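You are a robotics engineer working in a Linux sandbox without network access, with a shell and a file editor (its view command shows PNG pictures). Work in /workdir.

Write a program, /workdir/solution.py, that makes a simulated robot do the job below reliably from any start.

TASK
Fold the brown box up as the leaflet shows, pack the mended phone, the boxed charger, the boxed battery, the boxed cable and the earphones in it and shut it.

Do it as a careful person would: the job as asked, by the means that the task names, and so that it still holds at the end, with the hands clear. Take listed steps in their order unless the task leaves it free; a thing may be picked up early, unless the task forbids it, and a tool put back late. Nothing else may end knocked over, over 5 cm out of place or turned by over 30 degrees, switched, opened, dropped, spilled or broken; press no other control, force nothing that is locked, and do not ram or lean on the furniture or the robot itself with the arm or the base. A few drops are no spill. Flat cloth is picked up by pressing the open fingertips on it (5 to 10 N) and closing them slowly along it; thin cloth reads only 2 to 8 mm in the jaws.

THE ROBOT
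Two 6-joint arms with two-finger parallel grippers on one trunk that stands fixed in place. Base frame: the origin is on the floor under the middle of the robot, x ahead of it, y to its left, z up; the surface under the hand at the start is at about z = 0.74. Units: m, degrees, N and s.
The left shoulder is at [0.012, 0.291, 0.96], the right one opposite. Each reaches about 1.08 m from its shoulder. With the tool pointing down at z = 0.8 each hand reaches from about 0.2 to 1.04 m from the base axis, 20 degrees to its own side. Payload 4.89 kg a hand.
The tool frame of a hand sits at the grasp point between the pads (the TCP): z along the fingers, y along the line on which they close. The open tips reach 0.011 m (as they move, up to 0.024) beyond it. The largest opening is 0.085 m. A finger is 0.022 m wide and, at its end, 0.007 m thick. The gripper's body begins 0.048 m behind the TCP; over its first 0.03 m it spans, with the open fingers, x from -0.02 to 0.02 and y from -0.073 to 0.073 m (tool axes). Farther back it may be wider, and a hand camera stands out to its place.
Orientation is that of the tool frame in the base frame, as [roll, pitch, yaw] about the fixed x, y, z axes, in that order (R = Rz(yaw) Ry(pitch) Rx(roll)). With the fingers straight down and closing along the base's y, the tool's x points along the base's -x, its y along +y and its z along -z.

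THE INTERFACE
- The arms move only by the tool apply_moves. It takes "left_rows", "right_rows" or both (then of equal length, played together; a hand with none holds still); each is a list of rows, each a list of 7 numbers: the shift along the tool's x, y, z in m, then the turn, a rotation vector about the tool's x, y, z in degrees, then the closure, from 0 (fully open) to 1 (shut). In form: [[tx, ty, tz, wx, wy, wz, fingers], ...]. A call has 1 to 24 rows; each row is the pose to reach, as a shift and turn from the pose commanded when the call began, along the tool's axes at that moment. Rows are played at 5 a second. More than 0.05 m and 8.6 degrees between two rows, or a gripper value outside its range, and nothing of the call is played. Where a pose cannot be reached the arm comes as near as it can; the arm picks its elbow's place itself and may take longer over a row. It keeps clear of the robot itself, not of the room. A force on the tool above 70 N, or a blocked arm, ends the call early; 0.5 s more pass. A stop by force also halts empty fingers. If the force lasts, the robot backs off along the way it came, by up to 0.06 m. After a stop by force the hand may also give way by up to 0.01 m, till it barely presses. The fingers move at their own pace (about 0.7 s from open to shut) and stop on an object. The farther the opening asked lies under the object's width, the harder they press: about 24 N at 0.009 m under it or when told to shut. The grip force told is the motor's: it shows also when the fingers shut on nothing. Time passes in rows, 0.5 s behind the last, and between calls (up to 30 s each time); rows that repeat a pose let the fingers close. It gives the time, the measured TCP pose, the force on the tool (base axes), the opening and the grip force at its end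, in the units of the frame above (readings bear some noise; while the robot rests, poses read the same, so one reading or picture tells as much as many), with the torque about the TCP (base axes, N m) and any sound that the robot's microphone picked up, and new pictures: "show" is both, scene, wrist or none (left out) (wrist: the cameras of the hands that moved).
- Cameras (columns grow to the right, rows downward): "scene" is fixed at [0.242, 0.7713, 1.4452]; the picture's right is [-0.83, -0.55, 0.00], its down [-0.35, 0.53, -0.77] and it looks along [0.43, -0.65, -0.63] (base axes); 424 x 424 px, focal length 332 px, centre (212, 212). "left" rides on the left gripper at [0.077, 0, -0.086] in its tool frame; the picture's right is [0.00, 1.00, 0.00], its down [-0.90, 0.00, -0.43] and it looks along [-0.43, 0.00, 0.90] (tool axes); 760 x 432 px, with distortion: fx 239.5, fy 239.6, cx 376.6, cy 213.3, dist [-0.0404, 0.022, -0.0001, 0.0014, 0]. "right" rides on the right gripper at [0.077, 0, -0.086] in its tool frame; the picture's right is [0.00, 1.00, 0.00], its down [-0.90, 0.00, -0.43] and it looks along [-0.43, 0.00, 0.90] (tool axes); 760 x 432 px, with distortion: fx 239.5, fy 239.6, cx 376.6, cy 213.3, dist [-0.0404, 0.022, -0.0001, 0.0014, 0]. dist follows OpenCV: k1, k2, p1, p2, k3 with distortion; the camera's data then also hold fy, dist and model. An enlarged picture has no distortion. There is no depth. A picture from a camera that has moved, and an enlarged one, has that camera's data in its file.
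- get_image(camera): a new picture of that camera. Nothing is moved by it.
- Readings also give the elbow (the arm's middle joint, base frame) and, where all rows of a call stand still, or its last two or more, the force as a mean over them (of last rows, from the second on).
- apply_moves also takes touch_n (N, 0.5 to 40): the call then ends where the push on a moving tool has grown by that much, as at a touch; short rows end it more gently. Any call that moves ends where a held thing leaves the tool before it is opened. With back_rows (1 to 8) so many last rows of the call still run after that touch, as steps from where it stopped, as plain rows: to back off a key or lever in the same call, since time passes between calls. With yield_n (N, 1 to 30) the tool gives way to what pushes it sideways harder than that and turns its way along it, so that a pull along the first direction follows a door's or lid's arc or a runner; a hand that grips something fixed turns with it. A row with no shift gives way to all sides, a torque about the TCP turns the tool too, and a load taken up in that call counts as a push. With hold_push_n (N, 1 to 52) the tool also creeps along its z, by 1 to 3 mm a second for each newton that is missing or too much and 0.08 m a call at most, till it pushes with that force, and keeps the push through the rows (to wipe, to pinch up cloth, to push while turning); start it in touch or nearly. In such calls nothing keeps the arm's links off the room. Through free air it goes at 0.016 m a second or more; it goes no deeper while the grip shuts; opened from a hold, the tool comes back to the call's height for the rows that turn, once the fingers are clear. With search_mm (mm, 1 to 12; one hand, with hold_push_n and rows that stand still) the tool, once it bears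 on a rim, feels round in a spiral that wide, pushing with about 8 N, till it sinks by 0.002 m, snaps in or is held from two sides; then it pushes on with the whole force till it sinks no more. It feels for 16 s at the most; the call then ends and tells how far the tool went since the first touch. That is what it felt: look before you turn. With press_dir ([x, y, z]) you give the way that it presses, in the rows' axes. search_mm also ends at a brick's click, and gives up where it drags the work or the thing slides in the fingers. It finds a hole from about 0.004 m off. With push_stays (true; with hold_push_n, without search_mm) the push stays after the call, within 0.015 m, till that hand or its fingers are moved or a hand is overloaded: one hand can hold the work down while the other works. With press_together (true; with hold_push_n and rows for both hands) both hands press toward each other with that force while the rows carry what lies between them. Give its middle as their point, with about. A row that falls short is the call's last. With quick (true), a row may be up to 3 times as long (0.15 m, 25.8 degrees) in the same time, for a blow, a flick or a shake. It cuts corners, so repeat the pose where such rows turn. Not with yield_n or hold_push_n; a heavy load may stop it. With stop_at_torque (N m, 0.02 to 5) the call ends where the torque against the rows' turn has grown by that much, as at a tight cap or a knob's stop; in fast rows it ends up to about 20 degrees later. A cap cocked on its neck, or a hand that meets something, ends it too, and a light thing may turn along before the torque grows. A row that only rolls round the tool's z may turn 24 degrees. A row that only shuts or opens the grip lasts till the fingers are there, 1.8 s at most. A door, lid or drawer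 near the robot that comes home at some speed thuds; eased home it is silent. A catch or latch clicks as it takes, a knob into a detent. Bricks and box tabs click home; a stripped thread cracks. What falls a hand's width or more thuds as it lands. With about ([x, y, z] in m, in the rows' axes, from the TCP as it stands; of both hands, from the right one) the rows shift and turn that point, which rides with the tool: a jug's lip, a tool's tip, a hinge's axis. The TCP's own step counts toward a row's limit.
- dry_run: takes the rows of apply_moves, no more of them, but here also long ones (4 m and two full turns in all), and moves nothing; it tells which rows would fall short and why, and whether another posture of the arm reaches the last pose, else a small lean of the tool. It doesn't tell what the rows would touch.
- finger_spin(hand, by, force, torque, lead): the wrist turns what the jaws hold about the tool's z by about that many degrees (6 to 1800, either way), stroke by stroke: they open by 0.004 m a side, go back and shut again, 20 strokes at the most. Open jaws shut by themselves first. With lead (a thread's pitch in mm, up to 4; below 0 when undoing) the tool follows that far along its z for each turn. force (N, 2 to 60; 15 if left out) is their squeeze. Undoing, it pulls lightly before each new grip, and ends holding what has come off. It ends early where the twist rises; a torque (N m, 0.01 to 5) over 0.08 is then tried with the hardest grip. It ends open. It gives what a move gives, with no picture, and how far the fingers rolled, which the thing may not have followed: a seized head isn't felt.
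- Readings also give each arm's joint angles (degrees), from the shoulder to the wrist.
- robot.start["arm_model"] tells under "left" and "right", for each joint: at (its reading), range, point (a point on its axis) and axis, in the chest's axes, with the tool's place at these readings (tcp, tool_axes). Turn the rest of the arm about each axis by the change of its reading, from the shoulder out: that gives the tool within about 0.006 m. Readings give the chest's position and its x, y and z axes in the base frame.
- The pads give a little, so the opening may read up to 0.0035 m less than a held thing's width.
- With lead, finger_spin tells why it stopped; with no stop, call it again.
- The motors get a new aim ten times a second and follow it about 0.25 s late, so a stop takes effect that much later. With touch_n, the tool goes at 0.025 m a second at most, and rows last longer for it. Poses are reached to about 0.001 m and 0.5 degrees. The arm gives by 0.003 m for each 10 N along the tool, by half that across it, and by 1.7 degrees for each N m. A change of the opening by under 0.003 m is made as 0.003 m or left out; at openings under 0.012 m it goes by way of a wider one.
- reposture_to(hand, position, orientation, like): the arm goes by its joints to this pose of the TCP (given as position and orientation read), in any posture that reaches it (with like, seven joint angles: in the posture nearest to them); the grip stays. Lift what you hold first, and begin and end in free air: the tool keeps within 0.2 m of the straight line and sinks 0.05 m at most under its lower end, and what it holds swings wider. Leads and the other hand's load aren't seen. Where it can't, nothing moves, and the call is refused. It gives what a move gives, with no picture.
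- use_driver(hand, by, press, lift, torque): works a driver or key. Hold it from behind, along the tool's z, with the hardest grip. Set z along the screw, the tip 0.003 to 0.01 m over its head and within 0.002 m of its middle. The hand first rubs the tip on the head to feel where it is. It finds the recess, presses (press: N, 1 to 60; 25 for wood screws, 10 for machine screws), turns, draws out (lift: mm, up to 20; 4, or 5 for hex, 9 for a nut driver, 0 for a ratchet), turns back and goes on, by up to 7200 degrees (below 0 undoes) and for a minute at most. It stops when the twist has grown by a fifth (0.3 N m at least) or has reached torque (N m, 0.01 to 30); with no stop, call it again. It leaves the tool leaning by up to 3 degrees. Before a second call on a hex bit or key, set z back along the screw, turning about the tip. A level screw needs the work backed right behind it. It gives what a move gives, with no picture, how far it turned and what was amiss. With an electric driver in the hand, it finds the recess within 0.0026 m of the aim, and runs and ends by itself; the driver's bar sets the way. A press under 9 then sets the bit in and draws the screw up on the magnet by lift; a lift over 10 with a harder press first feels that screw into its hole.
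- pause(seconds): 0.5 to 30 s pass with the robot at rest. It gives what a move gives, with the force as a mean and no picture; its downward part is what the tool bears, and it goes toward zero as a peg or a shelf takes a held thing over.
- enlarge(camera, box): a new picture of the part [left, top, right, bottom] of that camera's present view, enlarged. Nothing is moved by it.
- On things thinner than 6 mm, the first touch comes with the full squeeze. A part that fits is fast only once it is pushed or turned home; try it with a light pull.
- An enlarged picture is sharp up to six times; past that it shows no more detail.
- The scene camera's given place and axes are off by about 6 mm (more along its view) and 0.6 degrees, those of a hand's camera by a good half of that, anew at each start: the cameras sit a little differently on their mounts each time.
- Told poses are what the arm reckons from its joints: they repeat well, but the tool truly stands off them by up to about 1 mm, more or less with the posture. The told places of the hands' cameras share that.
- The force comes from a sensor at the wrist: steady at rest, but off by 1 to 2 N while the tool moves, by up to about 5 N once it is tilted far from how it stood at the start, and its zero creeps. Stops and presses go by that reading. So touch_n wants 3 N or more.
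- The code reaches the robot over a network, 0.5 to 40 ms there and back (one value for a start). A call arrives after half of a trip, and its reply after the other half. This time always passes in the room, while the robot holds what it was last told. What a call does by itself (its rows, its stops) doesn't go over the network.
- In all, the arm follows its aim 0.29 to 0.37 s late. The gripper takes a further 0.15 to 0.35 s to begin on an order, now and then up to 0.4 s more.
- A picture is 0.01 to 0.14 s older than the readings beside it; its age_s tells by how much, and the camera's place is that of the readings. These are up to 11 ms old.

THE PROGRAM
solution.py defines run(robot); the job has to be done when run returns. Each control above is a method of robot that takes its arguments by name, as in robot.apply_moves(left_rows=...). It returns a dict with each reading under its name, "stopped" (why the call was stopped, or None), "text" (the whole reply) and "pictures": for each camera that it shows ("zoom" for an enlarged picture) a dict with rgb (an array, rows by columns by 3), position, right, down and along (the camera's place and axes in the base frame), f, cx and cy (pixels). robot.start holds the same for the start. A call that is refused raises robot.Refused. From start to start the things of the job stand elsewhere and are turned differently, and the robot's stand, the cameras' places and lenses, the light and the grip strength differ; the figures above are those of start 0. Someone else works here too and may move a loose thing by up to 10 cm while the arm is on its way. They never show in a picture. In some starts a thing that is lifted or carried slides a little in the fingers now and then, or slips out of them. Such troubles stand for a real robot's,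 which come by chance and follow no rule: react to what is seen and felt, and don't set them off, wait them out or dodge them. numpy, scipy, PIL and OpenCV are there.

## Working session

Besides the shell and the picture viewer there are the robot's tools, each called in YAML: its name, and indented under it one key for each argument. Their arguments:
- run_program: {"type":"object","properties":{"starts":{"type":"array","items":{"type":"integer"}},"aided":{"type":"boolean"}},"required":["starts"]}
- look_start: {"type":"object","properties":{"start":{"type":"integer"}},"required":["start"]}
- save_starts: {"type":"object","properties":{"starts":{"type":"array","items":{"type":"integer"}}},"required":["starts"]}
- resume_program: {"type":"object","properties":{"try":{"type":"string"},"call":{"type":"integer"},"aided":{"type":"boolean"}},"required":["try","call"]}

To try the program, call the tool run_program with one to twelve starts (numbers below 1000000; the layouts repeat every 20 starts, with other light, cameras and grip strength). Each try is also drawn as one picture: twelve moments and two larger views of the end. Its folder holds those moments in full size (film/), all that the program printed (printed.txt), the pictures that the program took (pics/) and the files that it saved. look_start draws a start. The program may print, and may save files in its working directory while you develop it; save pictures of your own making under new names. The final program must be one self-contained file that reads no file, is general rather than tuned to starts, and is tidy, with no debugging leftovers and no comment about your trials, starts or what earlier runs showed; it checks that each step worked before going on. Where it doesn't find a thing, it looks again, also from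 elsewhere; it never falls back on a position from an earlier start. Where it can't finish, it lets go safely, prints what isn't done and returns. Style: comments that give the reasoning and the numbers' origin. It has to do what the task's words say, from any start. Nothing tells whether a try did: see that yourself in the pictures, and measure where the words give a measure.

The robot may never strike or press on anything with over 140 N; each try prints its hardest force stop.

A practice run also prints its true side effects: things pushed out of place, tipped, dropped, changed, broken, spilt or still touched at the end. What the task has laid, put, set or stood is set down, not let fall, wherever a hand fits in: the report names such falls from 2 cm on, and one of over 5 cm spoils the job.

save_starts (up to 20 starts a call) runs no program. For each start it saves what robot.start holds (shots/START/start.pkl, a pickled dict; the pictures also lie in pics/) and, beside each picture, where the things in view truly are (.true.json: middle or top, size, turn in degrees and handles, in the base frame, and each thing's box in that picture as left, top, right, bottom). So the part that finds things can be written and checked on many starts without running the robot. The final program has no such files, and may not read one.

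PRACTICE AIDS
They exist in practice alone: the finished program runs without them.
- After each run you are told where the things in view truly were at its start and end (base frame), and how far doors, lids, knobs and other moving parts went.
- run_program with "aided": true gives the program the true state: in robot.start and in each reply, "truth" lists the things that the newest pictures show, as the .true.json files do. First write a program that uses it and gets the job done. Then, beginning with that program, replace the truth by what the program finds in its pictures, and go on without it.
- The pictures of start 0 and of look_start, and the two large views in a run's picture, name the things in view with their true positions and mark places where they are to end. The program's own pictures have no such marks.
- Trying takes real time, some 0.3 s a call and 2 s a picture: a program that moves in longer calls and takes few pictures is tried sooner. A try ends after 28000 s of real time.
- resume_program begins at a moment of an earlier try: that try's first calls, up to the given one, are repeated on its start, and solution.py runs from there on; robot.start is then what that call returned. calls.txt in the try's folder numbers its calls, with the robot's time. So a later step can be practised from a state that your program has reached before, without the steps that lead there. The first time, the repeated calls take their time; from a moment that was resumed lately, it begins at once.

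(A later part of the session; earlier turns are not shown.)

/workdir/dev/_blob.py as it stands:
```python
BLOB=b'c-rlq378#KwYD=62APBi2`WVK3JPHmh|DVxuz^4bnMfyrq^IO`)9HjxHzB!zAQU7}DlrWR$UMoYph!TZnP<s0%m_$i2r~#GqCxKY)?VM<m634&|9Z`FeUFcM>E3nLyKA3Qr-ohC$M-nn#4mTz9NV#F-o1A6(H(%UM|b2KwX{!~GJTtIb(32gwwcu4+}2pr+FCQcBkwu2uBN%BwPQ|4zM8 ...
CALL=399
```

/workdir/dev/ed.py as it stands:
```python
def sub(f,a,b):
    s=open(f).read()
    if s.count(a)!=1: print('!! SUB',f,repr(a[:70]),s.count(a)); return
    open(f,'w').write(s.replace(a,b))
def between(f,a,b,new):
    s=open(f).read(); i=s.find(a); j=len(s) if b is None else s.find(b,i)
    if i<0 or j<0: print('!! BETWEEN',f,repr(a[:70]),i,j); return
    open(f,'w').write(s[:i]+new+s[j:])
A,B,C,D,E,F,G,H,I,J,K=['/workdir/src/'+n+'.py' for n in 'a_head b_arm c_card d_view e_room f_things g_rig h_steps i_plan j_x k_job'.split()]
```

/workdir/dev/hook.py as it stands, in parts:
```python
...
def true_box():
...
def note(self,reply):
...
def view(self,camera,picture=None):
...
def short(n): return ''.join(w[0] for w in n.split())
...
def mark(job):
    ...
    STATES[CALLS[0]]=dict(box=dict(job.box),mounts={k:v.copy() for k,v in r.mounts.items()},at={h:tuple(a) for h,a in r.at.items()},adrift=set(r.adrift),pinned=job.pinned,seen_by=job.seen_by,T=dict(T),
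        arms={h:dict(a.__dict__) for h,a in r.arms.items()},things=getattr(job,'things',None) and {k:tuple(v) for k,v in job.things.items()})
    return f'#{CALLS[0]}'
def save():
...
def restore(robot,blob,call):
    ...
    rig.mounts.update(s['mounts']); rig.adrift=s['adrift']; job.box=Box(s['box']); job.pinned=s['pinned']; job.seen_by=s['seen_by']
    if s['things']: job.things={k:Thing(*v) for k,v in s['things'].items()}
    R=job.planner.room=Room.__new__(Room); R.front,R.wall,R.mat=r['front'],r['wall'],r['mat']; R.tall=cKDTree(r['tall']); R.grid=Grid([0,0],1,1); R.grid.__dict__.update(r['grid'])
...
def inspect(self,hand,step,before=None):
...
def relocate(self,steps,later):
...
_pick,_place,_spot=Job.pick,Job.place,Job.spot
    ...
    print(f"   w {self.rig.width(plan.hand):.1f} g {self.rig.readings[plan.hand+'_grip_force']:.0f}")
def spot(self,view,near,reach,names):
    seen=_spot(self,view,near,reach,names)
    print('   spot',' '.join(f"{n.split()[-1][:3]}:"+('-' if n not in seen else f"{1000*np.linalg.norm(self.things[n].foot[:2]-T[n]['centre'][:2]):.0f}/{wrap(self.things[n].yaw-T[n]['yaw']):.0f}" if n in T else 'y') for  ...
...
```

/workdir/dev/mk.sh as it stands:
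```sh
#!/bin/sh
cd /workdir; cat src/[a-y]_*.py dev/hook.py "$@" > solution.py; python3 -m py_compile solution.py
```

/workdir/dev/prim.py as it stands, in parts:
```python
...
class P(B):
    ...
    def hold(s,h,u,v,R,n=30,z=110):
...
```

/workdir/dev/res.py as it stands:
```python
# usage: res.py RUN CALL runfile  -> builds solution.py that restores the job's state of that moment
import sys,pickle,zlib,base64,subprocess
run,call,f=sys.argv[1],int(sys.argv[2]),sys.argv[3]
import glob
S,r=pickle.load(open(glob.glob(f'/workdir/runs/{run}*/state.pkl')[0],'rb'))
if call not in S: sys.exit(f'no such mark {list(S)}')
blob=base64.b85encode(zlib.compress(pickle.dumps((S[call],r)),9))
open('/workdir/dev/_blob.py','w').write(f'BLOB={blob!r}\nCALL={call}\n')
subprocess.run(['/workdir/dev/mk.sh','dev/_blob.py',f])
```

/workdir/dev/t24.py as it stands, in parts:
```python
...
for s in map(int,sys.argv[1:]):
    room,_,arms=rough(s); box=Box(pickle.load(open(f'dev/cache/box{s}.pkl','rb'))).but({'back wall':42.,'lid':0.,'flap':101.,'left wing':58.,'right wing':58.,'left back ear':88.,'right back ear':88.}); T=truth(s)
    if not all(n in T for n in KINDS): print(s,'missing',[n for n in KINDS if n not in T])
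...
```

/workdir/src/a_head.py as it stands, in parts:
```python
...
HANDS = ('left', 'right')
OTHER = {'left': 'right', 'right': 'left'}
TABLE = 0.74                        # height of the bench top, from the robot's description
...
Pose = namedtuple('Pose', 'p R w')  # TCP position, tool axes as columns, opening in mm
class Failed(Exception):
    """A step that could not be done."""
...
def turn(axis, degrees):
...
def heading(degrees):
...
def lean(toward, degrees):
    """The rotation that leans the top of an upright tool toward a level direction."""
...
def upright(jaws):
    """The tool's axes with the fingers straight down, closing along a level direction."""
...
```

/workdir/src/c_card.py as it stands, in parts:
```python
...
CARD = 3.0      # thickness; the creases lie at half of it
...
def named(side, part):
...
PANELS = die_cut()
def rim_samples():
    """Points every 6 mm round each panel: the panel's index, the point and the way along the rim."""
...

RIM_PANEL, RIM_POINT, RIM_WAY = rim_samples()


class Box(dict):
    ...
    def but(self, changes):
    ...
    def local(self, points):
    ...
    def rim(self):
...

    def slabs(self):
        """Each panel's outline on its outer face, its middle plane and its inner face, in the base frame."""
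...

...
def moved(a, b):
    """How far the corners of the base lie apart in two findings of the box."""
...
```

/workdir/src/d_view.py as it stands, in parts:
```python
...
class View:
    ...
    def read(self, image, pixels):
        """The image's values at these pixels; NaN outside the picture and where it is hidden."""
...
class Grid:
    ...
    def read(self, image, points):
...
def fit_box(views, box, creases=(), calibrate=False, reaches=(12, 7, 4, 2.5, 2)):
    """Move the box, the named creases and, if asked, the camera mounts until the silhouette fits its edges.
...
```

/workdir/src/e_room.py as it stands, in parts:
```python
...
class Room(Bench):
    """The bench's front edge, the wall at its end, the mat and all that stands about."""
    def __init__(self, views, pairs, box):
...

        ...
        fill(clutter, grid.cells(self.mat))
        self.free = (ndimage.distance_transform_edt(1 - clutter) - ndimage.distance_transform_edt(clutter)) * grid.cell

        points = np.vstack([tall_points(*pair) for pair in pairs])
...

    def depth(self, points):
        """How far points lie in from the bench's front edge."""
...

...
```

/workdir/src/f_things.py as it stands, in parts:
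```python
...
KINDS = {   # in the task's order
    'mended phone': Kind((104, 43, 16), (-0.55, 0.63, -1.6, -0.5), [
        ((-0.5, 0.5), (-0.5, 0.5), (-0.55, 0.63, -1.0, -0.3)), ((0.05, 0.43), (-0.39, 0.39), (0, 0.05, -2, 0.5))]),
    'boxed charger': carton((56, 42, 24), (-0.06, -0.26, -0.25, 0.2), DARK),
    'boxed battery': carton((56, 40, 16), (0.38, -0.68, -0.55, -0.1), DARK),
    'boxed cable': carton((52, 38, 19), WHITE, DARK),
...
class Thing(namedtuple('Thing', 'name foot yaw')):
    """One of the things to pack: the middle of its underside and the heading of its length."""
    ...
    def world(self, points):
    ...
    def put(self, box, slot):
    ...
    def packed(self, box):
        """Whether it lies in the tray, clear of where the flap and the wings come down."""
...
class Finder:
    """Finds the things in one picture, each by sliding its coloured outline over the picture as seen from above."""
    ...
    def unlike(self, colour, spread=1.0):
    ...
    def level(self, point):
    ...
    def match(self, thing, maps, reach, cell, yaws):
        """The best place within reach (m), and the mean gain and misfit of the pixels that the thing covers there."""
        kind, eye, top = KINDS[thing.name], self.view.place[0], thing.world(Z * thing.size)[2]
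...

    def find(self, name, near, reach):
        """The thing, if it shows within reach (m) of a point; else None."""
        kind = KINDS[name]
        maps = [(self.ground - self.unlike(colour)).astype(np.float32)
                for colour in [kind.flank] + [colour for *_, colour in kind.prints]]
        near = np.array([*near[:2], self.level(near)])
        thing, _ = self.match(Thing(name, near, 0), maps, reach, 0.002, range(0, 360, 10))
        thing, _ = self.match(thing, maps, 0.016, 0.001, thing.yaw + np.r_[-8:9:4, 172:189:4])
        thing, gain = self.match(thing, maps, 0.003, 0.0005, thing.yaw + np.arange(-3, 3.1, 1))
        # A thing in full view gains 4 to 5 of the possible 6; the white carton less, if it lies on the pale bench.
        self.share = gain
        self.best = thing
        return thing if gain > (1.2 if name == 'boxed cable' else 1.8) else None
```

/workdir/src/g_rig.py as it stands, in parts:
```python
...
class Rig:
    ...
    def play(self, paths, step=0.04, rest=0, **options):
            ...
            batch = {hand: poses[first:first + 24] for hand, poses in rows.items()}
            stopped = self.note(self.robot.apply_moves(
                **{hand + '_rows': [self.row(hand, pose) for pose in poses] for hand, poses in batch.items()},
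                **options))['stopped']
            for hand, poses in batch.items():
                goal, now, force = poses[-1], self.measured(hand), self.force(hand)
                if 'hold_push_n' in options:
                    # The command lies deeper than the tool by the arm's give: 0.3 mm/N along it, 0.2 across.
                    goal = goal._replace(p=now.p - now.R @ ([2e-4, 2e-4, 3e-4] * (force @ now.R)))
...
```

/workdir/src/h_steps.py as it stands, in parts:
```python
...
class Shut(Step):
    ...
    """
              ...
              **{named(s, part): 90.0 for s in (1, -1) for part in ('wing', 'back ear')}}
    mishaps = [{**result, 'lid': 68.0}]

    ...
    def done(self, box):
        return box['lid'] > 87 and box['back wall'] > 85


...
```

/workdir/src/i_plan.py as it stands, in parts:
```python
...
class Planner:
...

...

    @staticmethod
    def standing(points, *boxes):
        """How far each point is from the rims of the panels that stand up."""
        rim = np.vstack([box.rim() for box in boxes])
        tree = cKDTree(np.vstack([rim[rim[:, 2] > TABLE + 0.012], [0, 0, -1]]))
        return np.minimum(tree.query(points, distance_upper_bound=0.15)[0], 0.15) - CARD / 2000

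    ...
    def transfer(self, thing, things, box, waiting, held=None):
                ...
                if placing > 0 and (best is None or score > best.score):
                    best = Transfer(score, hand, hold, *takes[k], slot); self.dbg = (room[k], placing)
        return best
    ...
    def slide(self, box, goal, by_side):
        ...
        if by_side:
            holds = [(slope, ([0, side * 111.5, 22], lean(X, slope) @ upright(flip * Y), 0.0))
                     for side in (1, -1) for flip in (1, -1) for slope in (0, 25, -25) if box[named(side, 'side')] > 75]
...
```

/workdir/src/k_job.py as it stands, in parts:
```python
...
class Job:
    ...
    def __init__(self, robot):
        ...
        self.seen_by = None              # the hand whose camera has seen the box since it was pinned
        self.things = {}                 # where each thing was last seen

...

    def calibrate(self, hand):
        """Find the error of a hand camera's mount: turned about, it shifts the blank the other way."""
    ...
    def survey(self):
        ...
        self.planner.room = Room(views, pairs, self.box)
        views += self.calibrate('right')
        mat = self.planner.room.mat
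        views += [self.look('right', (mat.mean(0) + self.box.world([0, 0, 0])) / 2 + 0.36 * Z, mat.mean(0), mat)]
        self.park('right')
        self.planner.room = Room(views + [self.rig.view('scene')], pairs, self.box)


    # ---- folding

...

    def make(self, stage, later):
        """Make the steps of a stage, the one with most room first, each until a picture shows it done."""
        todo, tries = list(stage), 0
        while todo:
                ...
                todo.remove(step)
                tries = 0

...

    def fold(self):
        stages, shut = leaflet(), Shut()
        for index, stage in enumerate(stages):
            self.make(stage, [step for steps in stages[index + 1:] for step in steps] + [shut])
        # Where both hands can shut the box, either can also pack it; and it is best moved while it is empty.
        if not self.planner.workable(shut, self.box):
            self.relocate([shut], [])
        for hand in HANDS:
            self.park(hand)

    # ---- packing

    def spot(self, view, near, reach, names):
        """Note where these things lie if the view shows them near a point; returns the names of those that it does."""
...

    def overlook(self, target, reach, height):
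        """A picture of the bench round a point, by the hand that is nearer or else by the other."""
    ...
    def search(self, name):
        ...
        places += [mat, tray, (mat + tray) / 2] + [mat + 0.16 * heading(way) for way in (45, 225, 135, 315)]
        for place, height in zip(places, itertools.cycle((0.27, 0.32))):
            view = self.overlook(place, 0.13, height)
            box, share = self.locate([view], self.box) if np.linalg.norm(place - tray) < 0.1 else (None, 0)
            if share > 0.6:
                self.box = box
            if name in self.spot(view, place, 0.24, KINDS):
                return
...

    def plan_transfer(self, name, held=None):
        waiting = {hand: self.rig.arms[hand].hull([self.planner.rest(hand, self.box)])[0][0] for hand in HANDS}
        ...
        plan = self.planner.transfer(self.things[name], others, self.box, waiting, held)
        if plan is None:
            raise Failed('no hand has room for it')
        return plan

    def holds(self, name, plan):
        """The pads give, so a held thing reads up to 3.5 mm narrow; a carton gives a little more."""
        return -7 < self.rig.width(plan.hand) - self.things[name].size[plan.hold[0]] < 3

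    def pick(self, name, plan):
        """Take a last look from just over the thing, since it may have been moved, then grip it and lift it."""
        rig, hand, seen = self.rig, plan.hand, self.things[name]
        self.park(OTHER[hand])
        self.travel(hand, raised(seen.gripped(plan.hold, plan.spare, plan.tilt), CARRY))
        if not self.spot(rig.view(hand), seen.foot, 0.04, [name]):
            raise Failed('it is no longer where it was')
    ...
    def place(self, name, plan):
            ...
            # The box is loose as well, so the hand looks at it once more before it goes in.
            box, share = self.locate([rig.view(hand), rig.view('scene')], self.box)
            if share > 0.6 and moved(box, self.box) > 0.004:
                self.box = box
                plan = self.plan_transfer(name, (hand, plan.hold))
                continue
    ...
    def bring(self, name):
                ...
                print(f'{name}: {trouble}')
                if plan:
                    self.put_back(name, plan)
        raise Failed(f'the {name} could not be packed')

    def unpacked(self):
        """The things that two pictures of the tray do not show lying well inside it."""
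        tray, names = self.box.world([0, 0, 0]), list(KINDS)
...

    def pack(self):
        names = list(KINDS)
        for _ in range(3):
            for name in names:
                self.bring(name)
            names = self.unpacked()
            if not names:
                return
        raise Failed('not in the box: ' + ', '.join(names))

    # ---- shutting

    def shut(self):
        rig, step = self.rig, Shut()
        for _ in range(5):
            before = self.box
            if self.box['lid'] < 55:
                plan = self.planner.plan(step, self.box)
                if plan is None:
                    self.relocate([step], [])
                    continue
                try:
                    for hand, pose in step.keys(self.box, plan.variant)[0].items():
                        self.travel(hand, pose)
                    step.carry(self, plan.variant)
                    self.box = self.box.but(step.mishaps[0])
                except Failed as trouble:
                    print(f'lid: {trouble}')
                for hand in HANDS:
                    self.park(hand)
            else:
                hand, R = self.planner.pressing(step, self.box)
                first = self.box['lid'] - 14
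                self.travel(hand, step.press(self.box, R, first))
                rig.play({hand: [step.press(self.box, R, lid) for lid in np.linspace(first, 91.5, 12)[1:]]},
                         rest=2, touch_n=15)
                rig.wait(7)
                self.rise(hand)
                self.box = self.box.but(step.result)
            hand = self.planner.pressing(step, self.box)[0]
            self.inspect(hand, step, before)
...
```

resume_program:
  try: "064_start0"
  call: 399
  aided: true

```text
start 0: the program ran to its end; ended at 983 s after 31 calls; force stops 0; side effects: parcel right dust is still touched; parcel left dust is still touched; picture: runs/066_start0/film.png
truly, at the start (base frame, m): brown box middle [0.643, 0.075, 0.741], turned -108.0 degrees; mended phone middle [0.765, -0.308, 0.754], turned 103.0 degrees; brown box inside top [0.645, 0.075, 0.743], turned -108.0 degrees; boxed charger middle [0.681, -0.349, 0.758], turned 96.0 degrees; boxed battery middle [0.662, -0.245, 0.754], turned 105.0 degrees; boxed cable middle [0.593, -0.365, 0.755], turned 102.0 degrees; earphones middle [0.574, -0.262, 0.755], turned 94.0 degrees; brown box front wall middle [0.544, 0.108, 0.741], turned to -0.0 degrees (shut 90.0, open 0.0); brown box wall top middle [0.52, 0.116, 0.741], turned to -0.0 degrees (shut 90.0, open 0.0); brown box inner wall middle [0.495, 0.124, 0.741], turned to -0.0 degrees (shut 90.0, open 0.0); brown box right front ear middle [0.5, -0.019, 0.741], turned to -0.0 degrees (shut 90.0, open 0.0); brown box left front ear middle [0.584, 0.236, 0.741], turned to -0.0 degrees (shut 90.0, open 0.0); brown box right side middle [0.601, -0.052, 0.741], turned to 0.0 degrees (shut 90.0, open 0.0); brown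 box left side middle [0.685, 0.203, 0.741], turned to 0.0 degrees (shut 90.0, open 0.0); brown box back wall middle [0.742, 0.043, 0.741], turned to -0.0 degrees (shut 90.0, open 0.0); brown box right back ear middle [0.7, -0.084, 0.741], turned to 0.0 degrees (shut 90.0, open 0.0)
truly, at the end (base frame, m): brown box middle [0.502, 0.066, 0.741], turned -102.0 degrees; mended phone middle [0.539, 0.018, 0.751], turned 78.0 degrees; brown box inside top [0.503, 0.066, 0.743], turned -102.0 degrees; boxed charger middle [0.491, 0.067, 0.755], turned 71.0 degrees; boxed battery middle [0.472, 0.006, 0.751], turned 78.0 degrees; boxed cable middle [0.497, 0.126, 0.752], turned 77.0 degrees; earphones middle [0.549, 0.102, 0.752], turned 80.0 degrees; brown box right lid wing middle [0.573, -0.058, 0.865], turned to 89.1 degrees (shut 90.0, open 0.0); brown box lid flap middle [0.607, 0.044, 0.934], turned to 101.5 degrees (shut 90.0, open 0.0); brown box left lid wing middle [0.617, 0.145, 0.865], turned to 111.9 degrees (shut 90.0, open 0.0); brown box lid middle [0.611, 0.044, 0.859], turned to 8.6 degrees (shut 90.0, open 0.0); brown box right back ear middle [0.561, -0.034, 0.764], turned to 88.1 degrees (shut 90.0, open 0.0); brown box left back ear middle [0.597, 0.135, 0.764], turned to 88.0 degrees (shut 90.0, open 0.0); brown box back wall middle [0.589, 0.048, 0.763], turned to 70.3 degrees (shut 90.0, open 0.0); brown box right side middle [0.479, -0.043, 0.764], turned to 89.6 degrees (shut 90.0, open 0.0); brown box left side middle [0.525, 0.176, 0.764], turned to 89.3 degrees (shut 90.0, open 0.0)
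truly, parts that move: brown box front wall turns from 90 (shut) to 0 (open) degrees: -0 at the start, -0 to 89.3 on the way, 89.3 at the end; brown box wall top turns from 90 (shut) to 0 (open) degrees: -0 at the start, -0 to 88.4 on the way, 88.4 at the end; brown box inner wall turns from 90 (shut) to 0 (open) degrees: -0 at the start, -0 to 90.7 on the way, 90.7 at the end; brown box right front ear turns from 90 (shut) to 0 (open) degrees: -0 at the start, -0 to -0 on the way, -0 at the end; brown box left front ear turns from 90 (shut) to 0 (open) degrees: -0 at the start, -0 to -0 on the way, -0 at the end; brown box right side turns from 90 (shut) to 0 (open) degrees: 0 at the start, 0 to 89.6 on the way, 89.6 at the end; brown box left side turns from 90 (shut) to 0 (open) degrees: 0 at the start, 0 to 89.3 on the way, 89.3 at the end; brown box back wall turns from 90 (shut) to 0 (open) degrees: -0 at the start, -0 to 70.3 on the way, 70.3 at the end
955   after l err=[0.2, -1.7],-0.2 bw=32/33 l=1/-1 lbe=93/84 lw=59/59 rw=61/57
Plan(score=np.float64(0.003103439207285605), hand=None, variant=(1, 1, 1), pin=None) [0.54681492 0.05136886 0.74      ] -10.73597817598434 31.979314246173274 1.225662869479053
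[ 32.   1. 145.  30.] [-0.2  0.7  0.3] 0.5 bw=33.4 l=-0.8 lw=59.4 rw=56.6 f=101.5 box [-0.1  1.5] 0.4
[ 32.   1. 145.] [0.1 0.8 0.3] 0.6 bw=33.4 l=-0.8 lw=59.4 rw=56.6 f=101.5 box [-0.1  1.5] 0.4
[ 32.   1. 104.] [-0.4 -0.8 -1.3] 7.6 bw=32.9 l=-0.8 lw=108.1 rw=91.2 f=101.5 box [-0.4  3.4] -0.6
[ 50.   0. 104.] [-0.3 -0.2 -2.2] 6.6 bw=48.9 l=0.1 lw=109.8 rw=90.9 f=101.5 box [-1.5  5.1] -0.9
[ 62.   0. 104.] [ 0.9  0.1 -1.6] 6.4 bw=59.1 l=2.2 lw=111.4 rw=90.3 f=101.5 box [-1.9  5.9] -0.7
[ 65.  10. 104.] [-0.4 -0.6 -2.6] 6.1 bw=64.3 l=2.7 lw=111.8 rw=90.3 f=101.5 box [-14.4   7.1] -0.7
[ 68.  18. 104.] [ 0.8 -0.8 -2. ] 5.0 bw=68.2 l=3.1 lw=112.1 rw=89.8 f=101.5 box [-28.6   7.4] -1.2
[ 75.  27. 104.] [ 0.8 -0.8  4. ] 4.4 bw=70.3 l=8.6 lw=111.9 rw=89.1 f=101.5 box [-47.3   6.3] -0.9
slid
```

```bash
cd /workdir && cat > /tmp/e.py <<'EOF'
exec(open('dev/ed.py').read())
between(H,"class BackWall(Step):","class Shut(Step):",'''class BackWall(Step):
    """Stand the back wall up, by a wing. It sinks back half way, which leaves the tray open for packing.

    The lid's crease is broken in with the same hold. While fresh it is so stiff that the box, which no hand is
    free to pin during the shutting, would slide away rather than let the lid bend.
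    """
    name, eye, focus = 'back wall', (0, 0, 320), (60, 0, 30)
    variants = [(side, flip) for side in (-1, 1) for flip in (1, -1)]
    creases, result = ['back wall', 'lid'], {'back wall': 44.0, 'lid': 13.0}
    stood, creased, freed = (90, 3), (55, 38), (48, 16)   # the two creases' angles on the way

    def pinch(self, box, variant, angles, w=0, back=0):
        """The jaws on the wing; the tool pitches with the lid but lags it, to keep the hand high over the tray."""
        side, flip = variant
        slope = np.clip(90 - box[named(side, 'wing')], -10, 28)
        R = turn(Y, -sum(angles)) @ lean(side * Y, slope) @ turn(Y, 5 + 20 * sum(angles) / 90) @ upright(flip * Y)
        a = np.radians(slope)
        point = on_lid(*angles, 70, 34 * np.cos(a)) + side * Y * (107 + 34 * np.sin(a)) - R[:, 2] * back
        return Pose(box.world(point), box.axes @ R, w)

    def keys(self, box, variant):
        first = box['back wall'], box['lid']
        return [self.pinch(box, variant, *key) for key in (
            (first, 32, 70), (first, 32), ((45, 3),), (self.stood,), (self.creased,), (self.freed, 32, 70))]

    def do(self, job, hand, variant):
        rig, box = job.rig, job.box
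        first = box['back wall'], box['lid']
        rig.move(hand, self.pinch(box, variant, first, 32, 40))
        if rig.touch(hand, self.pinch(box, variant, first, 32), 5, 0.005):
            raise Failed('the fingers met the wing on their way round it')
        rig.grip(hand, 0)
        if rig.width(hand) < 0.8:
            raise Failed('the fingers missed the wing')
        # The lid leads by 3 degrees, so that at first it is the back wall's crease that gives and not the lid's.
        for a, b, count, seconds in (((first[0], max(first[1], 3)), self.stood, 16, 12),
                                     (self.stood, self.creased, 10, 2), (self.creased, self.freed, 6, 0.5)):
            rig.move(hand, *[self.pinch(box, variant, angles) for angles in np.linspace(a, b, count)[1:]])
            rig.wait(seconds)
        rig.grip(hand, 32)
        rig.move(hand, self.pinch(box, variant, self.freed, 32, 70))
        job.box = box.but(self.result)

    def done(self, box):
        return box['back wall'] > 32 and box['lid'] > 5


''')
EOF
python3 /tmp/e.py; cat > dev/x6.py <<'EOF'
def run(robot):
    job=restore(robot,BLOB,CALL); rig=job.rig; step=Shut(); box=job.box
    K=['back wall','lid','left wing','right wing','flap']; F0=0
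    def s(tag):
        rig.view('scene'); rig.view('left'); tb=true_box()
        print(tag,(sum(rig.force(h)@box.axes for h in HANDS)-F0).round(1),(rig.force('left')@box.axes)[1].round(1),' '.join(f'{short(k)}={tb[k]:.1f}' for k in K),'box',box.local(tb.world([0,0,0]))[:2].round(1),f"{tb['yaw']-box['yaw']:.1f}")
        if abs(box.local(tb.world([0,0,0]))[0])>40: raise Failed('slid')
    try:
        job.inspect('left',step,box); box=job.box
        for h in HANDS: job.park(h)
        R=lean(heading(150),38)@upright(heading(240)); job.travel('left',box.pose([-78,50,80],R)); rig.touch('left',box.pose([-78,50,40],R)); rig.push('left',-Z,25,9)
        bw=BackWall(); v=max(bw.variants[:2],key=lambda v:job.planner.follow('right',bw.keys(box,v))[1]); print(v,job.planner.follow('right',bw.keys(box,v))[1])
        job.travel('right',bw.keys(box,v)[0])
        w=rig.wait
        def wait(t):
            w(0.5); F=rig.force('right')@box.axes; w(t); rig.view('scene'); tb=true_box(); print('hold',F.round(1),(rig.force('right')@box.axes).round(1),(np.array(rig.readings['right_wrist_torque'])@box.axes).round(2),' '.join(f'{short(k)}={tb[k]:.1f}' for k in K))
        rig.wait=wait; bw.do(job,'right',v); rig.wait=w
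        job.rise('left'); job.park('right'); job.inspect('left',step,box); box=job.box
        for h in HANDS: job.park(h)
        print('ready',mark(job))
        plan=job.planner.plan(step,box); variant=plan.variant; print(plan)
        def go(keys, st, **options):
            poses = [step.both(box, variant, *key) for key in keys]
            rig.play({hand: [pair[hand] for pair in poses] for hand in HANDS}, st, **options); s(str(np.round(keys[-1])))
        for hand, pose in step.keys(box, variant)[0].items(): job.travel(hand, pose)
        first = box['back wall'], box['lid']
        go([(*first, 145, 30)], 0.04)
        go([(*first, 145)], 0.005, touch_n=5); F0=sum(rig.force(h)@box.axes for h in HANDS)
        go([(*first, 104)], 0.005, rest=1)
        path=[*np.linspace(first,(90,42),7),(90,52),(90,62),(90,70)]
        for a,b in zip(path,path[1:]): go([(*q, 104) for q in np.linspace(a, b, 4)[1:]], 0.01,rest=2)
        go([(90, 70, 125)], 0.005, rest=1)
        go([(90, 70, 150, 60)], 0.04)
    except Failed as e: print(e)
    finally: save()
EOF
python3 dev/res.py 064 399 dev/x6.py
```

```text
(no output)
```

resume_program:
  try: "064_start0"
  call: 399
  aided: true

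```text
start 0: the program ran to its end; ended at 1059 s after 77 calls; force stops 0; side effects: none; picture: runs/067_start0/film.png
truly, at the start (base frame, m): brown box middle [0.643, 0.075, 0.741], turned -108.0 degrees; mended phone middle [0.765, -0.308, 0.754], turned 103.0 degrees; brown box inside top [0.645, 0.075, 0.743], turned -108.0 degrees; boxed charger middle [0.681, -0.349, 0.758], turned 96.0 degrees; boxed battery middle [0.662, -0.245, 0.754], turned 105.0 degrees; boxed cable middle [0.593, -0.365, 0.755], turned 102.0 degrees; earphones middle [0.574, -0.262, 0.755], turned 94.0 degrees; brown box front wall middle [0.544, 0.108, 0.741], turned to -0.0 degrees (shut 90.0, open 0.0); brown box wall top middle [0.52, 0.116, 0.741], turned to -0.0 degrees (shut 90.0, open 0.0); brown box inner wall middle [0.495, 0.124, 0.741], turned to -0.0 degrees (shut 90.0, open 0.0); brown box right front ear middle [0.5, -0.019, 0.741], turned to -0.0 degrees (shut 90.0, open 0.0); brown box left front ear middle [0.584, 0.236, 0.741], turned to -0.0 degrees (shut 90.0, open 0.0); brown box right side middle [0.601, -0.052, 0.741], turned to 0.0 degrees (shut 90.0, open 0.0); brown box left side middle [0.685, 0.203, 0.741], turned to 0.0 degrees (shut 90.0, open 0.0); brown box back wall middle [0.742, 0.043, 0.741], turned to -0.0 degrees (shut 90.0, open 0.0); brown box right back ear middle [0.7, -0.084, 0.741], turned to 0.0 degrees (shut 90.0, open 0.0)
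truly, at the end (base frame, m): brown box middle [0.55, 0.049, 0.741], turned -103.0 degrees; boxed charger middle [0.539, 0.05, 0.755], turned 70.0 degrees; boxed battery middle [0.519, -0.01, 0.751], turned 77.0 degrees; boxed cable middle [0.547, 0.109, 0.752], turned 76.0 degrees; brown box right lid wing middle [0.529, -0.056, 0.808], turned to 87.2 degrees (shut 90.0, open 0.0); brown box left lid wing middle [0.577, 0.154, 0.808], turned to 87.0 degrees (shut 90.0, open 0.0); brown box lid flap middle [0.492, 0.063, 0.839], turned to 101.2 degrees (shut 90.0, open 0.0); brown box right side middle [0.526, -0.06, 0.764], turned to 89.6 degrees (shut 90.0, open 0.0); brown box right front ear middle [0.455, -0.014, 0.764], turned to 89.6 degrees (shut 90.0, open 0.0); brown box left side middle [0.575, 0.158, 0.764], turned to 89.3 degrees (shut 90.0, open 0.0); brown box left front ear middle [0.492, 0.148, 0.764], turned to 89.6 degrees (shut 90.0, open 0.0); brown box lid middle [0.563, 0.046, 0.822], turned to 62.3 degrees (shut 90.0, open 0.0); brown box wall top middle [0.474, 0.067, 0.787], turned to 88.4 degrees (shut 90.0, open 0.0); brown box front wall middle [0.47, 0.067, 0.764], turned to 89.3 degrees (shut 90.0, open 0.0); brown box back wall middle [0.63, 0.031, 0.764], turned to 90.4 degrees (shut 90.0, open 0.0); small black mat middle [0.666, -0.295, 0.743], turned 100.0 degrees
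truly, parts that move: brown box front wall turns from 90 (shut) to 0 (open) degrees: -0 at the start, -0 to 90.6 on the way, 89.3 at the end; brown box wall top turns from 90 (shut) to 0 (open) degrees: -0 at the start, -0 to 88.4 on the way, 88.4 at the end; brown box inner wall turns from 90 (shut) to 0 (open) degrees: -0 at the start, -0 to 90.7 on the way, 90.7 at the end; brown box right front ear turns from 90 (shut) to 0 (open) degrees: -0 at the start, -0 to 89.6 on the way, 89.6 at the end; brown box left front ear turns from 90 (shut) to 0 (open) degrees: -0 at the start, -0 to 89.6 on the way, 89.6 at the end; brown box right side turns from 90 (shut) to 0 (open) degrees: 0 at the start, 0 to 89.6 on the way, 89.6 at the end; brown box left side turns from 90 (shut) to 0 (open) degrees: 0 at the start, 0 to 89.3 on the way, 89.3 at the end; brown box back wall turns from 90 (shut) to 0 (open) degrees: -0 at the start, -0 to 90.4 on the way, 90.4 at the end
955   after l err=[0.2, -1.8],-0.3 bw=32/33 l=2/-1 lbe=93/84 lw=59/59 rw=60/57
(-1, 1) 0.04405408070843744
hold [ 1.8  1.6 15. ] [ 0.4  1.2 15.2] [-0.02  0.05 -0.19] bw=33.4 l=2.5 lw=59.4 rw=61.6 f=101.5
hold [ 1.2 -0.7 14.9] [ 1.2 -0.7 14.7] [-0.06  0.1  -0.22] bw=33.4 l=37.6 lw=59.4 rw=61.7 f=101.5
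hold [-1.2 -3.1  4. ] [-1.2 -3.2  4.3] [-0.58  0.42  0.18] bw=33.4 l=27.4 lw=59.4 rw=61.6 f=101.5
1022   after l err=[0.2, -2.1],-0.3 bw=43/44 l=18/17 lbe=93/86 lw=59/59 rw=60/62
ready #432
Plan(score=0.03, hand=None, variant=(1, 1, 1), pin=None)
[ 43.  18. 145.  30.] [0.1 0.9 0. ] 0.8 bw=43.8 l=16.9 lw=59.4 rw=57.4 f=101.5 box [-0.1  2.1] 0.3
[ 43.  18. 145.] [-0.5 -0.1 -0.7] 0.2 bw=43.8 l=16.9 lw=59.4 rw=57.4 f=101.5 box [-0.1  2.1] 0.3
[ 43.  18. 104.] [0.6 0.  0.8] 6.6 bw=41.3 l=16.9 lw=98.3 rw=92.9 f=101.5 box [-0.9  0.9] 0.3
[ 50.  22. 104.] [1.7 0.2 1.3] 5.2 bw=50.0 l=19.6 lw=98.8 rw=93.7 f=101.5 box [-1.9  0.7] 0.3
[ 58.  26. 104.] [ 1.4 -0.3  1. ] 5.8 bw=57.3 l=24.0 lw=99.1 rw=95.5 f=101.5 box [-2.1  1.7] 0.3
[ 66.  30. 104.] [1.2 0.7 2.3] 5.4 bw=64.7 l=28.7 lw=100.0 rw=94.5 f=101.5 box [-2.1  1.7] 0.3
[ 74.  34. 104.] [ 0.5 -0.2  3.8] 5.4 bw=71.6 l=33.9 lw=100.0 rw=94.9 f=101.5 box [-2.1  1.7] 0.3
[ 82.  38. 104.] [-0.1  1.3  2.9] 6.2 bw=71.6 l=36.5 lw=98.9 rw=95.5 f=101.5 box [-1.8  1.8] 0.1
[ 90.  42. 104.] [-0.   0.6  3.2] 6.5 bw=71.6 l=40.1 lw=101.1 rw=95.7 f=101.5 box [-1.2  1.9] -0.2
[ 90.  52. 104.] [-1.4  0.9  3.4] 6.3 bw=71.6 l=49.7 lw=101.9 rw=95.6 f=101.4 box [-1.2  1.9] -0.2
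[ 90.  62. 104.] [-0.9  1.3  2.4] 6.2 bw=71.6 l=58.7 lw=101.9 rw=94.4 f=101.3 box [-0.9  2. ] -0.4
[ 90.  70. 104.] [-0.4  1.5  2.2] 6.5 bw=71.6 l=66.6 lw=101.5 rw=94.4 f=101.2 box [-0.9  2. ] -0.4
[ 90  70 125] [-0.   0.5  0. ] 0.3 bw=71.6 l=62.3 lw=87.0 rw=87.2 f=101.2 box [-0.5  0.3] -0.5
[ 90  70 150  60] [ 0.6  0.  -0.4] 0.3 bw=71.6 l=62.3 lw=87.0 rw=87.2 f=101.2 box [-0.5  0.3] -0.5
```

```bash
cd /workdir && cat > /tmp/e.py <<'EOF'
exec(open('dev/ed.py').read())
# lid surface
sub(C,"RIM_PANEL, RIM_POINT, RIM_WAY = rim_samples()\n","""RIM_PANEL, RIM_POINT, RIM_WAY = rim_samples()
LID_POINTS = np.array([[u, v, CARD / 2] for u in range(140, 275, 16) for v in range(-96, 97, 16)])
""")
sub(C,"    def slabs(self):",'''    def skin(self):
        """Points of the card that stands up: the rims, and the lid, which is wider than a hand."""
        points = np.vstack([self.rim(), self.place(np.full(len(LID_POINTS), list(PANELS).index('lid')), LID_POINTS)])
        return points[points[:, 2] > TABLE + 0.012]

    def slabs(self):''')
between(I,'        """How far each point is from the rims',"        return np.minimum(tree.query",'''        """How far each point is from the card that stands up."""
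        tree = cKDTree(np.vstack([*(box.skin() for box in boxes), [0, 0, -1]]))
''')
sub(I,"([0, side * 111.5, 22], lean","([0, side * 111.5, 30], lean")
# finder
between(F,"    def find(self, name, near, reach):",None,'''    def find(self, name, near, reach):
        """The likeliest place of a thing within reach (m) of a point, and its gain."""
        kind = KINDS[name]
        maps = [(self.ground - self.unlike(colour)).astype(np.float32)
                for colour in [kind.flank] + [colour for *_, colour in kind.prints]]
        near = np.array([*near[:2], self.level(near)])
        thing, _ = self.match(Thing(name, near, 0), maps, reach, 0.002, range(0, 360, 10))
        thing, _ = self.match(thing, maps, 0.016, 0.001, thing.yaw + np.r_[-8:9:4, 172:189:4])
        return self.match(thing, maps, 0.003, 0.0005, thing.yaw + np.arange(-3, 3.1, 1))


# A thing in full view gains 3 to 5 of the possible 6, and chance patterns up to 2. The white carton on the pale
# bench gains no more than those, so a faint finding has to do once nothing better is seen anywhere.
CLEARLY, FAINTLY = 2.4, 1.2


''')
sub(F,'"""The best place within reach (m), and the mean gain and misfit of the pixels that the thing covers there."""','"""The best place within reach (m), and its gain: by how much the thing fits its pixels better than ground."""')
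# room
sub(E,"""        self.free = (ndimage.distance_transform_edt(1 - clutter) - ndimage.distance_transform_edt(clutter)) * grid.cell
""","""        self.free = (ndimage.distance_transform_edt(1 - clutter) - ndimage.distance_transform_edt(clutter)) * grid.cell
""")
sub(E,"    def depth(self, points):",'''    def keep_clear(self, point, radius):
        self.free = np.minimum(self.free, np.linalg.norm((self.spots - point)[..., :2], axis=-1) - radius)

    def depth(self, points):''')
# rig
sub(G,"""            stopped = self.note(self.robot.apply_moves(
                **{hand + '_rows': [self.row(hand, pose) for pose in poses] for hand, poses in batch.items()},
                **options))['stopped']
""","""            try:
                stopped = self.note(self.robot.apply_moves(
                    **{hand + '_rows': [self.row(hand, pose) for pose in poses] for hand, poses in batch.items()},
                    **options))['stopped']
            except self.robot.Refused as refusal:
                raise Failed(f'a move was refused: {refusal}')
""")
# shut
sub(H,"mishaps = [{**result, 'lid': 68.0}]","mishaps = [{**result, 'lid': 64.0}]")
between(H,"""    def keys(self, box, variant):
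        first = box['back wall'], box['lid']
        return [self.both""","    @staticmethod\n    def press",'''    def keys(self, box, variant):
        first = box['back wall'], box['lid']
        return [self.both(box, variant, *key) for key in (
            (*first, 145, 80), (*first, 145), (*first, 104), (90, 42, 104), (90, 72, 104), (90, 72, 150, 60))]

    def carry(self, job, variant):
        """Both creases bend at once. That way the hands' push goes down the back wall, and the box stays put."""
        rig, box = job.rig, job.box
        first, upright_wall = (box['back wall'], box['lid']), (90, max(42, box['lid']))
        way = [*np.linspace(first, upright_wall, 17), *np.linspace(upright_wall, (90, 72), 9)[1:]]

        def go(keys, step, **options):
            poses = [self.both(box, variant, *key) for key in keys]
            stopped = rig.play({hand: [pair[hand] for pair in poses] for hand in HANDS}, step, **options)
            if stopped:
                raise Failed(f'the lid could not be carried over: {stopped}')

        go([(*first, 145, 30)], 0.04)
        go([(*first, 145)], 0.005, touch_n=5, rest=2)
        free = rig.force('left') - rig.force('right')
        go([(*first, 104)], 0.005, rest=2)
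        here = first
        try:
            # Each wing pushes back with 5 N or more.
            if abs((rig.force('left') - rig.force('right') - free) @ box.axes @ Y) < 5:
                raise Failed('the pads missed the wings')
            for leg in (way[1:9], way[9:15]):
                go([(*angles, 104) for angles in leg], 0.01, rest=2)
                here = leg[-1]
                seen, share = job.locate([rig.view(camera) for camera in (*HANDS, 'scene')],
                                         box.but({**dict(zip(self.creases, (*here, 95, 95)))}))
                if share > 0.5 and moved(seen, box) > 0.025:
                    raise Failed('the box slides along with the hands')
            go([(*angles, 104) for angles in way[15:]], 0.01, rest=2)
            here = way[-1]
            job.box = box.but(self.mishaps[0])
        finally:
            go([(*here, 125)], 0.005, rest=1)
            go([(*here, 150, 60)], 0.04)

''')
sub(H,"return box['lid'] > 87 and box['back wall'] > 85","return box['lid'] > 87 and box['back wall'] > 85 and min(box['left wing'], box['right wing']) > 60")
# job
sub(K,"""        views += self.calibrate('right')
        mat = self.planner.room.mat
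""","""        anchors = self.calibrate('right')
        mat = self.planner.room.mat
        views += anchors
""")
sub(K,"""        self.planner.room = Room(views + [self.rig.view('scene')], pairs, self.box)


""","""        views.append(self.rig.view('scene'))
        fit_box(anchors + views[-1:], self.box, calibrate=True)
        self.planner.room = Room(views, pairs, self.box)

""")
sub(K,"    def calibrate(self, hand):",'''    def box_has_moved(self, views):
        """Take the box's new place if these views show it more than their own error of 1 cm from the old."""
        box, share = self.locate(views, self.box)
        if share < 0.6 or moved(box, self.box) < 0.01:
            return False
        self.things.update({name: thing._replace(foot=box.world(self.box.local(thing.foot)),
                                                 yaw=thing.yaw + box['yaw'] - self.box['yaw'])
                            for name, thing in self.things.items() if thing.packed(self.box)})
        self.box = box
        return True

    def calibrate(self, hand):''')
between(K,"    def fold(self):","    # ---- packing",'''    def fold(self):
        while self.stages:
            self.make(self.stages[0], [step for steps in self.stages[1:] for step in steps] + [Shut()])
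            del self.stages[0]
        # Where both hands can shut the box, either can also pack it; and it is best moved while it is empty.
        if not self.planner.workable(Shut(), self.box):
            self.relocate([Shut()], [])

''')
sub(K,"        self.things = {}  ","        self.stages = leaflet()          # the steps that are still to be made\n        self.things = {}  ")
sub(K,"""    def make(self, stage, later):""","""    def make(self, todo, later):""")
sub(K,"todo, tries = list(stage), 0","tries = 0")
between(K,"    def spot(self, view","    def overlook",'''    def spot(self, view, near, reach, names, least=CLEARLY):
        """Note where these things lie if the view shows them near a point; returns the names of those that it does."""
        finder = Finder(view, self.box, self.planner.room)
        found = [finder.find(name, near, reach) for name in names]
        found = {thing.name: thing for thing, gain in found if gain > least}
        self.things.update(found)
        return list(found)

''')
between(K,"        for place, height in zip(places, itertools.cycle","    def plan_transfer",'''        faint = []
        for place, height in zip(places, itertools.cycle((0.27, 0.32))):
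            view = self.overlook(place, 0.13, height)
            if np.linalg.norm(place - tray) < 0.1:
                self.box_has_moved([view])
            if name in self.spot(view, place, 0.24, KINDS):
                return
            faint.append(Finder(view, self.box, self.planner.room).find(name, place, 0.24))
        # Chance patterns differ from view to view, so the faint finding that most views agree on is taken.
        faint = [(thing, gain) for thing, gain in faint if gain > FAINTLY]
        support = [sum(gain for other, gain in faint if np.linalg.norm(other.foot - thing.foot) < 0.01) for thing, _ in faint]
        if not faint or max(support) < 2 * FAINTLY:
            raise Failed(f'the {name} was not found')
        self.things[name] = faint[np.argmax(support)][0]

''')
sub(K,"if not self.spot(rig.view(hand), seen.foot, 0.04, [name]):","if not self.spot(rig.view(hand), seen.foot, 0.04, [name], FAINTLY if seen.foot[2] == TABLE else CLEARLY):")
between(K,"            box, share = self.locate([rig.view(hand), rig.view('scene')], self.box)","                plan = self.plan_transfer(name, (hand","            if self.box_has_moved([rig.view(hand), rig.view('scene')]):\n")
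sub(K,"""            box, share = self.locate([view], self.box)
            if share > 0.6:
                self.box = box
            seen =""","""            self.box_has_moved([view])
            seen =""")
between(K,"    def pack(self):",None,'''    def pack(self):
        names = list(KINDS)
        for _ in range(3):
            for name in names:
                try:
                    self.bring(name)
                except Failed as trouble:
                    print(trouble)
            names = self.unpacked()
            if not names:
                return
        raise Failed('not in the box: ' + ', '.join(names))

    # ---- shutting

    def shut(self):
        rig, step = self.rig, Shut()
        for tries in itertools.count():
            hand, R = self.planner.pressing(step, self.box)
            self.park(OTHER[hand])
            self.inspect(hand, step, self.box)
            if step.done(self.box):
                return
            if tries == 6:
                raise Failed('the lid does not stay shut')
            try:
                if self.box['lid'] > 55:
                    first = self.box['lid'] - 14
                    self.travel(hand, step.press(self.box, R, first))
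                    rig.play({hand: [step.press(self.box, R, lid) for lid in np.linspace(first, 91.5, 12)[1:]]},
                             rest=2, touch_n=15)
                    rig.wait(7)
                    self.rise(hand)
                    self.box = self.box.but(step.result)
                    continue
                self.park(hand)
                plan = self.planner.plan(step, self.box)
                if plan is None:
                    self.relocate([step], [])
                    continue
                for hand, pose in step.keys(self.box, plan.variant)[0].items():
                    self.travel(hand, pose)
                step.carry(self, plan.variant)
            except Failed as trouble:
                print(f'lid: {trouble}')

    def withdraw(self):
        """Both hands let go of the card and go to their waiting places."""
        for action, hand in itertools.product((self.rise, self.park), HANDS):
            try:
                action(hand)
            except Failed as trouble:
                print(trouble)


''')
sub(K,"""        if plan is None:
            raise Failed('no hand has room for it')
        return plan
""","""        if plan is None:
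            raise Failed('no hand has room for it')
        return plan

    def make_room(self, name):
        \"\"\"If a thing has come to lie close beside the box or under its lid, slide the box away from it.\"\"\"
        thing = self.things[name]
        if thing.foot[2] != TABLE + CARD / 1000 and np.linalg.norm((self.box.rim() - thing.foot)[:, :2], axis=1).min() < 0.09:
            self.planner.room.keep_clear(thing.foot, 0.09)
            self.relocate([Shut()], [])
""")
sub(K,"""                if plan:
                    self.put_back(name, plan)
""","""                if plan:
                    self.put_back(name, plan)
                elif attempt:
                    self.make_room(name)
                    break
""")
open('src/z_run.py','w').write('''def run(robot):
    job = Job(robot)
    todo = [('finding the box', job.survey), ('folding it', job.fold), ('packing it', job.pack), ('shutting it', job.shut)]
    setbacks = 0
    while todo and setbacks < 3:
        try:
            todo[0][1]()
            del todo[0]
        except Failed as trouble:
            print(f'{todo[0][0]}: {trouble}')
            setbacks += 1
        job.withdraw()
    print('Not done: ' + ', '.join(name for name, _ in todo) if todo else 'The box is folded, packed and shut.')
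''')
sub('dev/hook.py',"def spot(self,view,near,reach,names):\n    seen=_spot(self,view,near,reach,names)","def spot(self,view,near,reach,names,*a):\n    seen=_spot(self,view,near,reach,names,*a)")
sub('dev/hook.py',"arms={h:dict(a.__dict__)","left=[[s.name for s in st] for st in job.stages],arms={h:dict(a.__dict__)")
sub('dev/hook.py',"    if s['things']: job.things","    job.stages=[x for x in ([q for q in st if any(q.name in l for l in s.get('left',[]))] for st in job.stages) if x]\n    if s['things']: job.things")
open('dev/r3.py','w').write(open('src/z_run.py').read().replace("def run(robot):\n    job = Job(robot)","def main(job):").replace("            todo[0][1]()","            print(todo[0][0],mark(job)); todo[0][1]()").replace("    setbacks = 0\n","    todo=todo[FROM:]; setbacks = 0\n")+'''FROM=0
def run(robot):
    global FROM
    if 'BLOB' in globals():
        job=restore(robot,BLOB,CALL); FROM=globals().get('STAGE') or (1 if job.stages else 2)
    else: job=Job(robot)
    try: main(job)
    finally: save()
''')
open('dev/s3.py','w').write('STAGE=3\n')
sub('dev/res.py',"run,call,f=sys.argv[1],int(sys.argv[2]),sys.argv[3]","run,call,f=sys.argv[1],int(sys.argv[2]),sys.argv[3:] or ['dev/r3.py']")
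sub('dev/res.py',"'dev/_blob.py',f]","'dev/_blob.py',*f]")
EOF
python3 /tmp/e.py; python3 dev/res.py 067 432 dev/s3.py dev/r3.py; sed -i "s/'back wall':42.,'lid':0./'back wall':45.,'lid':17./" dev/t24.py; sed -i 's/self.dbg = (room\[k\], placing)/self.dbg = (room[k], placing)/' src/i_plan.py; (python3 dev/t24.py 0 1 2 3 4 5 6 7 8 9 > /tmp/a.txt 2>&1 &  python3 dev/t24.py 10 11 12 13 14 15 16 17 18 19 > /tmp/b.txt 2>&1; wait); cat /tmp/a.txt /tmp/b.txt
```

```text
 0 rW0/4 46,-38 20,20 h66         rL0/4 -18,0 20,20 h66          rW0/6 -18,65 20,20 h66         rW0/4 -18,-65 20,19 h66        lW0/9 48,44 20,15 h66          6s
 1 lW0/4 46,-38 20,20 h66         lW24/14 -18,-65 20,20 h66      lW0/6 -18,65 20,20 h66         lW-44/9 -18,0 7,11 h66         rW12/9 42,44 20,13 h66         5s
 2 rW0/4 46,-38 20,20 h66         rL0/4 -18,0 20,20 h66          rW0/6 -18,65 20,20 h66         rW0/4 -18,-65 20,19 h66        rW0/9 48,44 18,15 h66          5s
 3 rW0/4 46,-38 20,20 h66         rW-12/4 -18,65 20,18 h66       rW0/6 -18,-65 20,19 h66        rW24/4t5 -18,0 20,18 h66       rW0/9 48,44 16,15 h66          5s
 4 rW0/4 46,38 20,20 h66          rL0/4 -18,0 20,20 h66          rW0/6 -18,-65 20,20 h66        rW0/4 -18,65 20,19 h66         rW0/9 48,-44 20,15 h66         7s
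 5 rW0/4 46,38 20,20 h66          rL0/4 -18,0 20,20 h66          rW12/4 -18,-65 20,20 h66       rW0/4 -18,65 20,19 h66         rW24/9 42,-44 20,15 h66        5s
 6 rW0/4 46,38 20,20 h66          rL0/4 -18,0 20,20 h66          rW0/6 -18,-65 20,20 h66        rW24/4t9 -18,65 20,18 h66      rW12/4 48,-44 20,13 h66        5s
 7 lW0/4 46,38 20,20 h66          lL0/4 -18,0 20,20 h66          lW12/4 -18,-65 20,19 h66       lW24/4t-9 -18,65 6,18 h66      lL24/9 42,-44 20,8 h66         4s
 8 rW0/4 46,38 20,20 h66          rW12/4 -18,-65 20,18 h66       rW0/6 -18,65 20,18 h66         rW24/4 -18,0 20,18 h66         rW0/9 48,-44 20,15 h66         5s
 9 rW0/4 46,38 20,20 h66          rL0/4 -18,0 20,20 h66          rW0/6 -18,-65 20,20 h66        rW0/4 -18,65 20,19 h66         rW0/9 48,-44 20,15 h66         6s
10 rW-34/4 46,38 20,20 h66        rW-12/4 -18,-65 20,18 h66      rW0/6 -18,65 20,18 h66         rW0/4 -18,0 20,19 h66          rW0/9 48,-44 20,15 h66         5s
11 rW0/4 46,38 20,20 h66          rL0/4 -18,0 20,20 h66          rW0/6 -18,-65 20,20 h66        rW-12/4t9 -18,65 19,20 h66     rL-12/4 48,-44 20,12 h66       5s
12 rW0/4 46,38 20,20 h66          rL0/4 -18,0 20,20 h66          rW0/6 -18,-65 20,20 h66        rW0/4 -18,65 20,19 h66         rW0/9 48,-44 19,15 h66         6s
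13 rW-24/4 46,-38 20,20 h66       rW-24/14 -18,-65 20,20 h66     rW0/6 -18,65 20,20 h66         rW-24/9 -18,0 20,20 h66        rW0/9 48,44 20,15 h66          4s
14 rW0/4 46,38 20,20 h66          rL0/4 -18,0 20,20 h66          rW0/6 -18,-65 20,20 h66        rW0/4 -18,65 20,19 h66         rW24/9 42,-44 20,15 h66        5s
15 rW0/4 46,38 20,20 h66          rL0/4 -18,0 20,20 h66          rW0/6 -18,-65 20,20 h66        rW0/4 -18,65 20,19 h66         rW24/9 42,-44 20,15 h66        5s
16 rW0/4t9 46,38 10,20 h66        rL0/4 -18,0 20,20 h66          rW0/6 -18,-65 20,20 h66        rW0/4 -18,65 20,19 h66         rW0/9 48,-44 20,15 h66         5s
17 rW0/4 46,38 20,20 h66          rL0/4 -18,0 20,20 h66          rW0/6 -18,-65 20,20 h66        rW12/4 -18,65 20,20 h66        rW0/9 48,-44 20,15 h66         6s
18 rW0/4 46,-38 20,20 h66         rW-12/4 -18,65 20,18 h66       rW0/6 -18,-65 20,19 h66        rW-12/4 -18,0 20,20 h66        rW0/9 48,44 20,15 h66          6s
19 rW0/4 46,38 20,20 h66          rL0/4 -18,0 20,20 h66          rW0/6 -18,-65 20,20 h66        rL-24/4 48,-44 20,10 h66       rW24/4t9 -18,65 17,16 h66      5s
```

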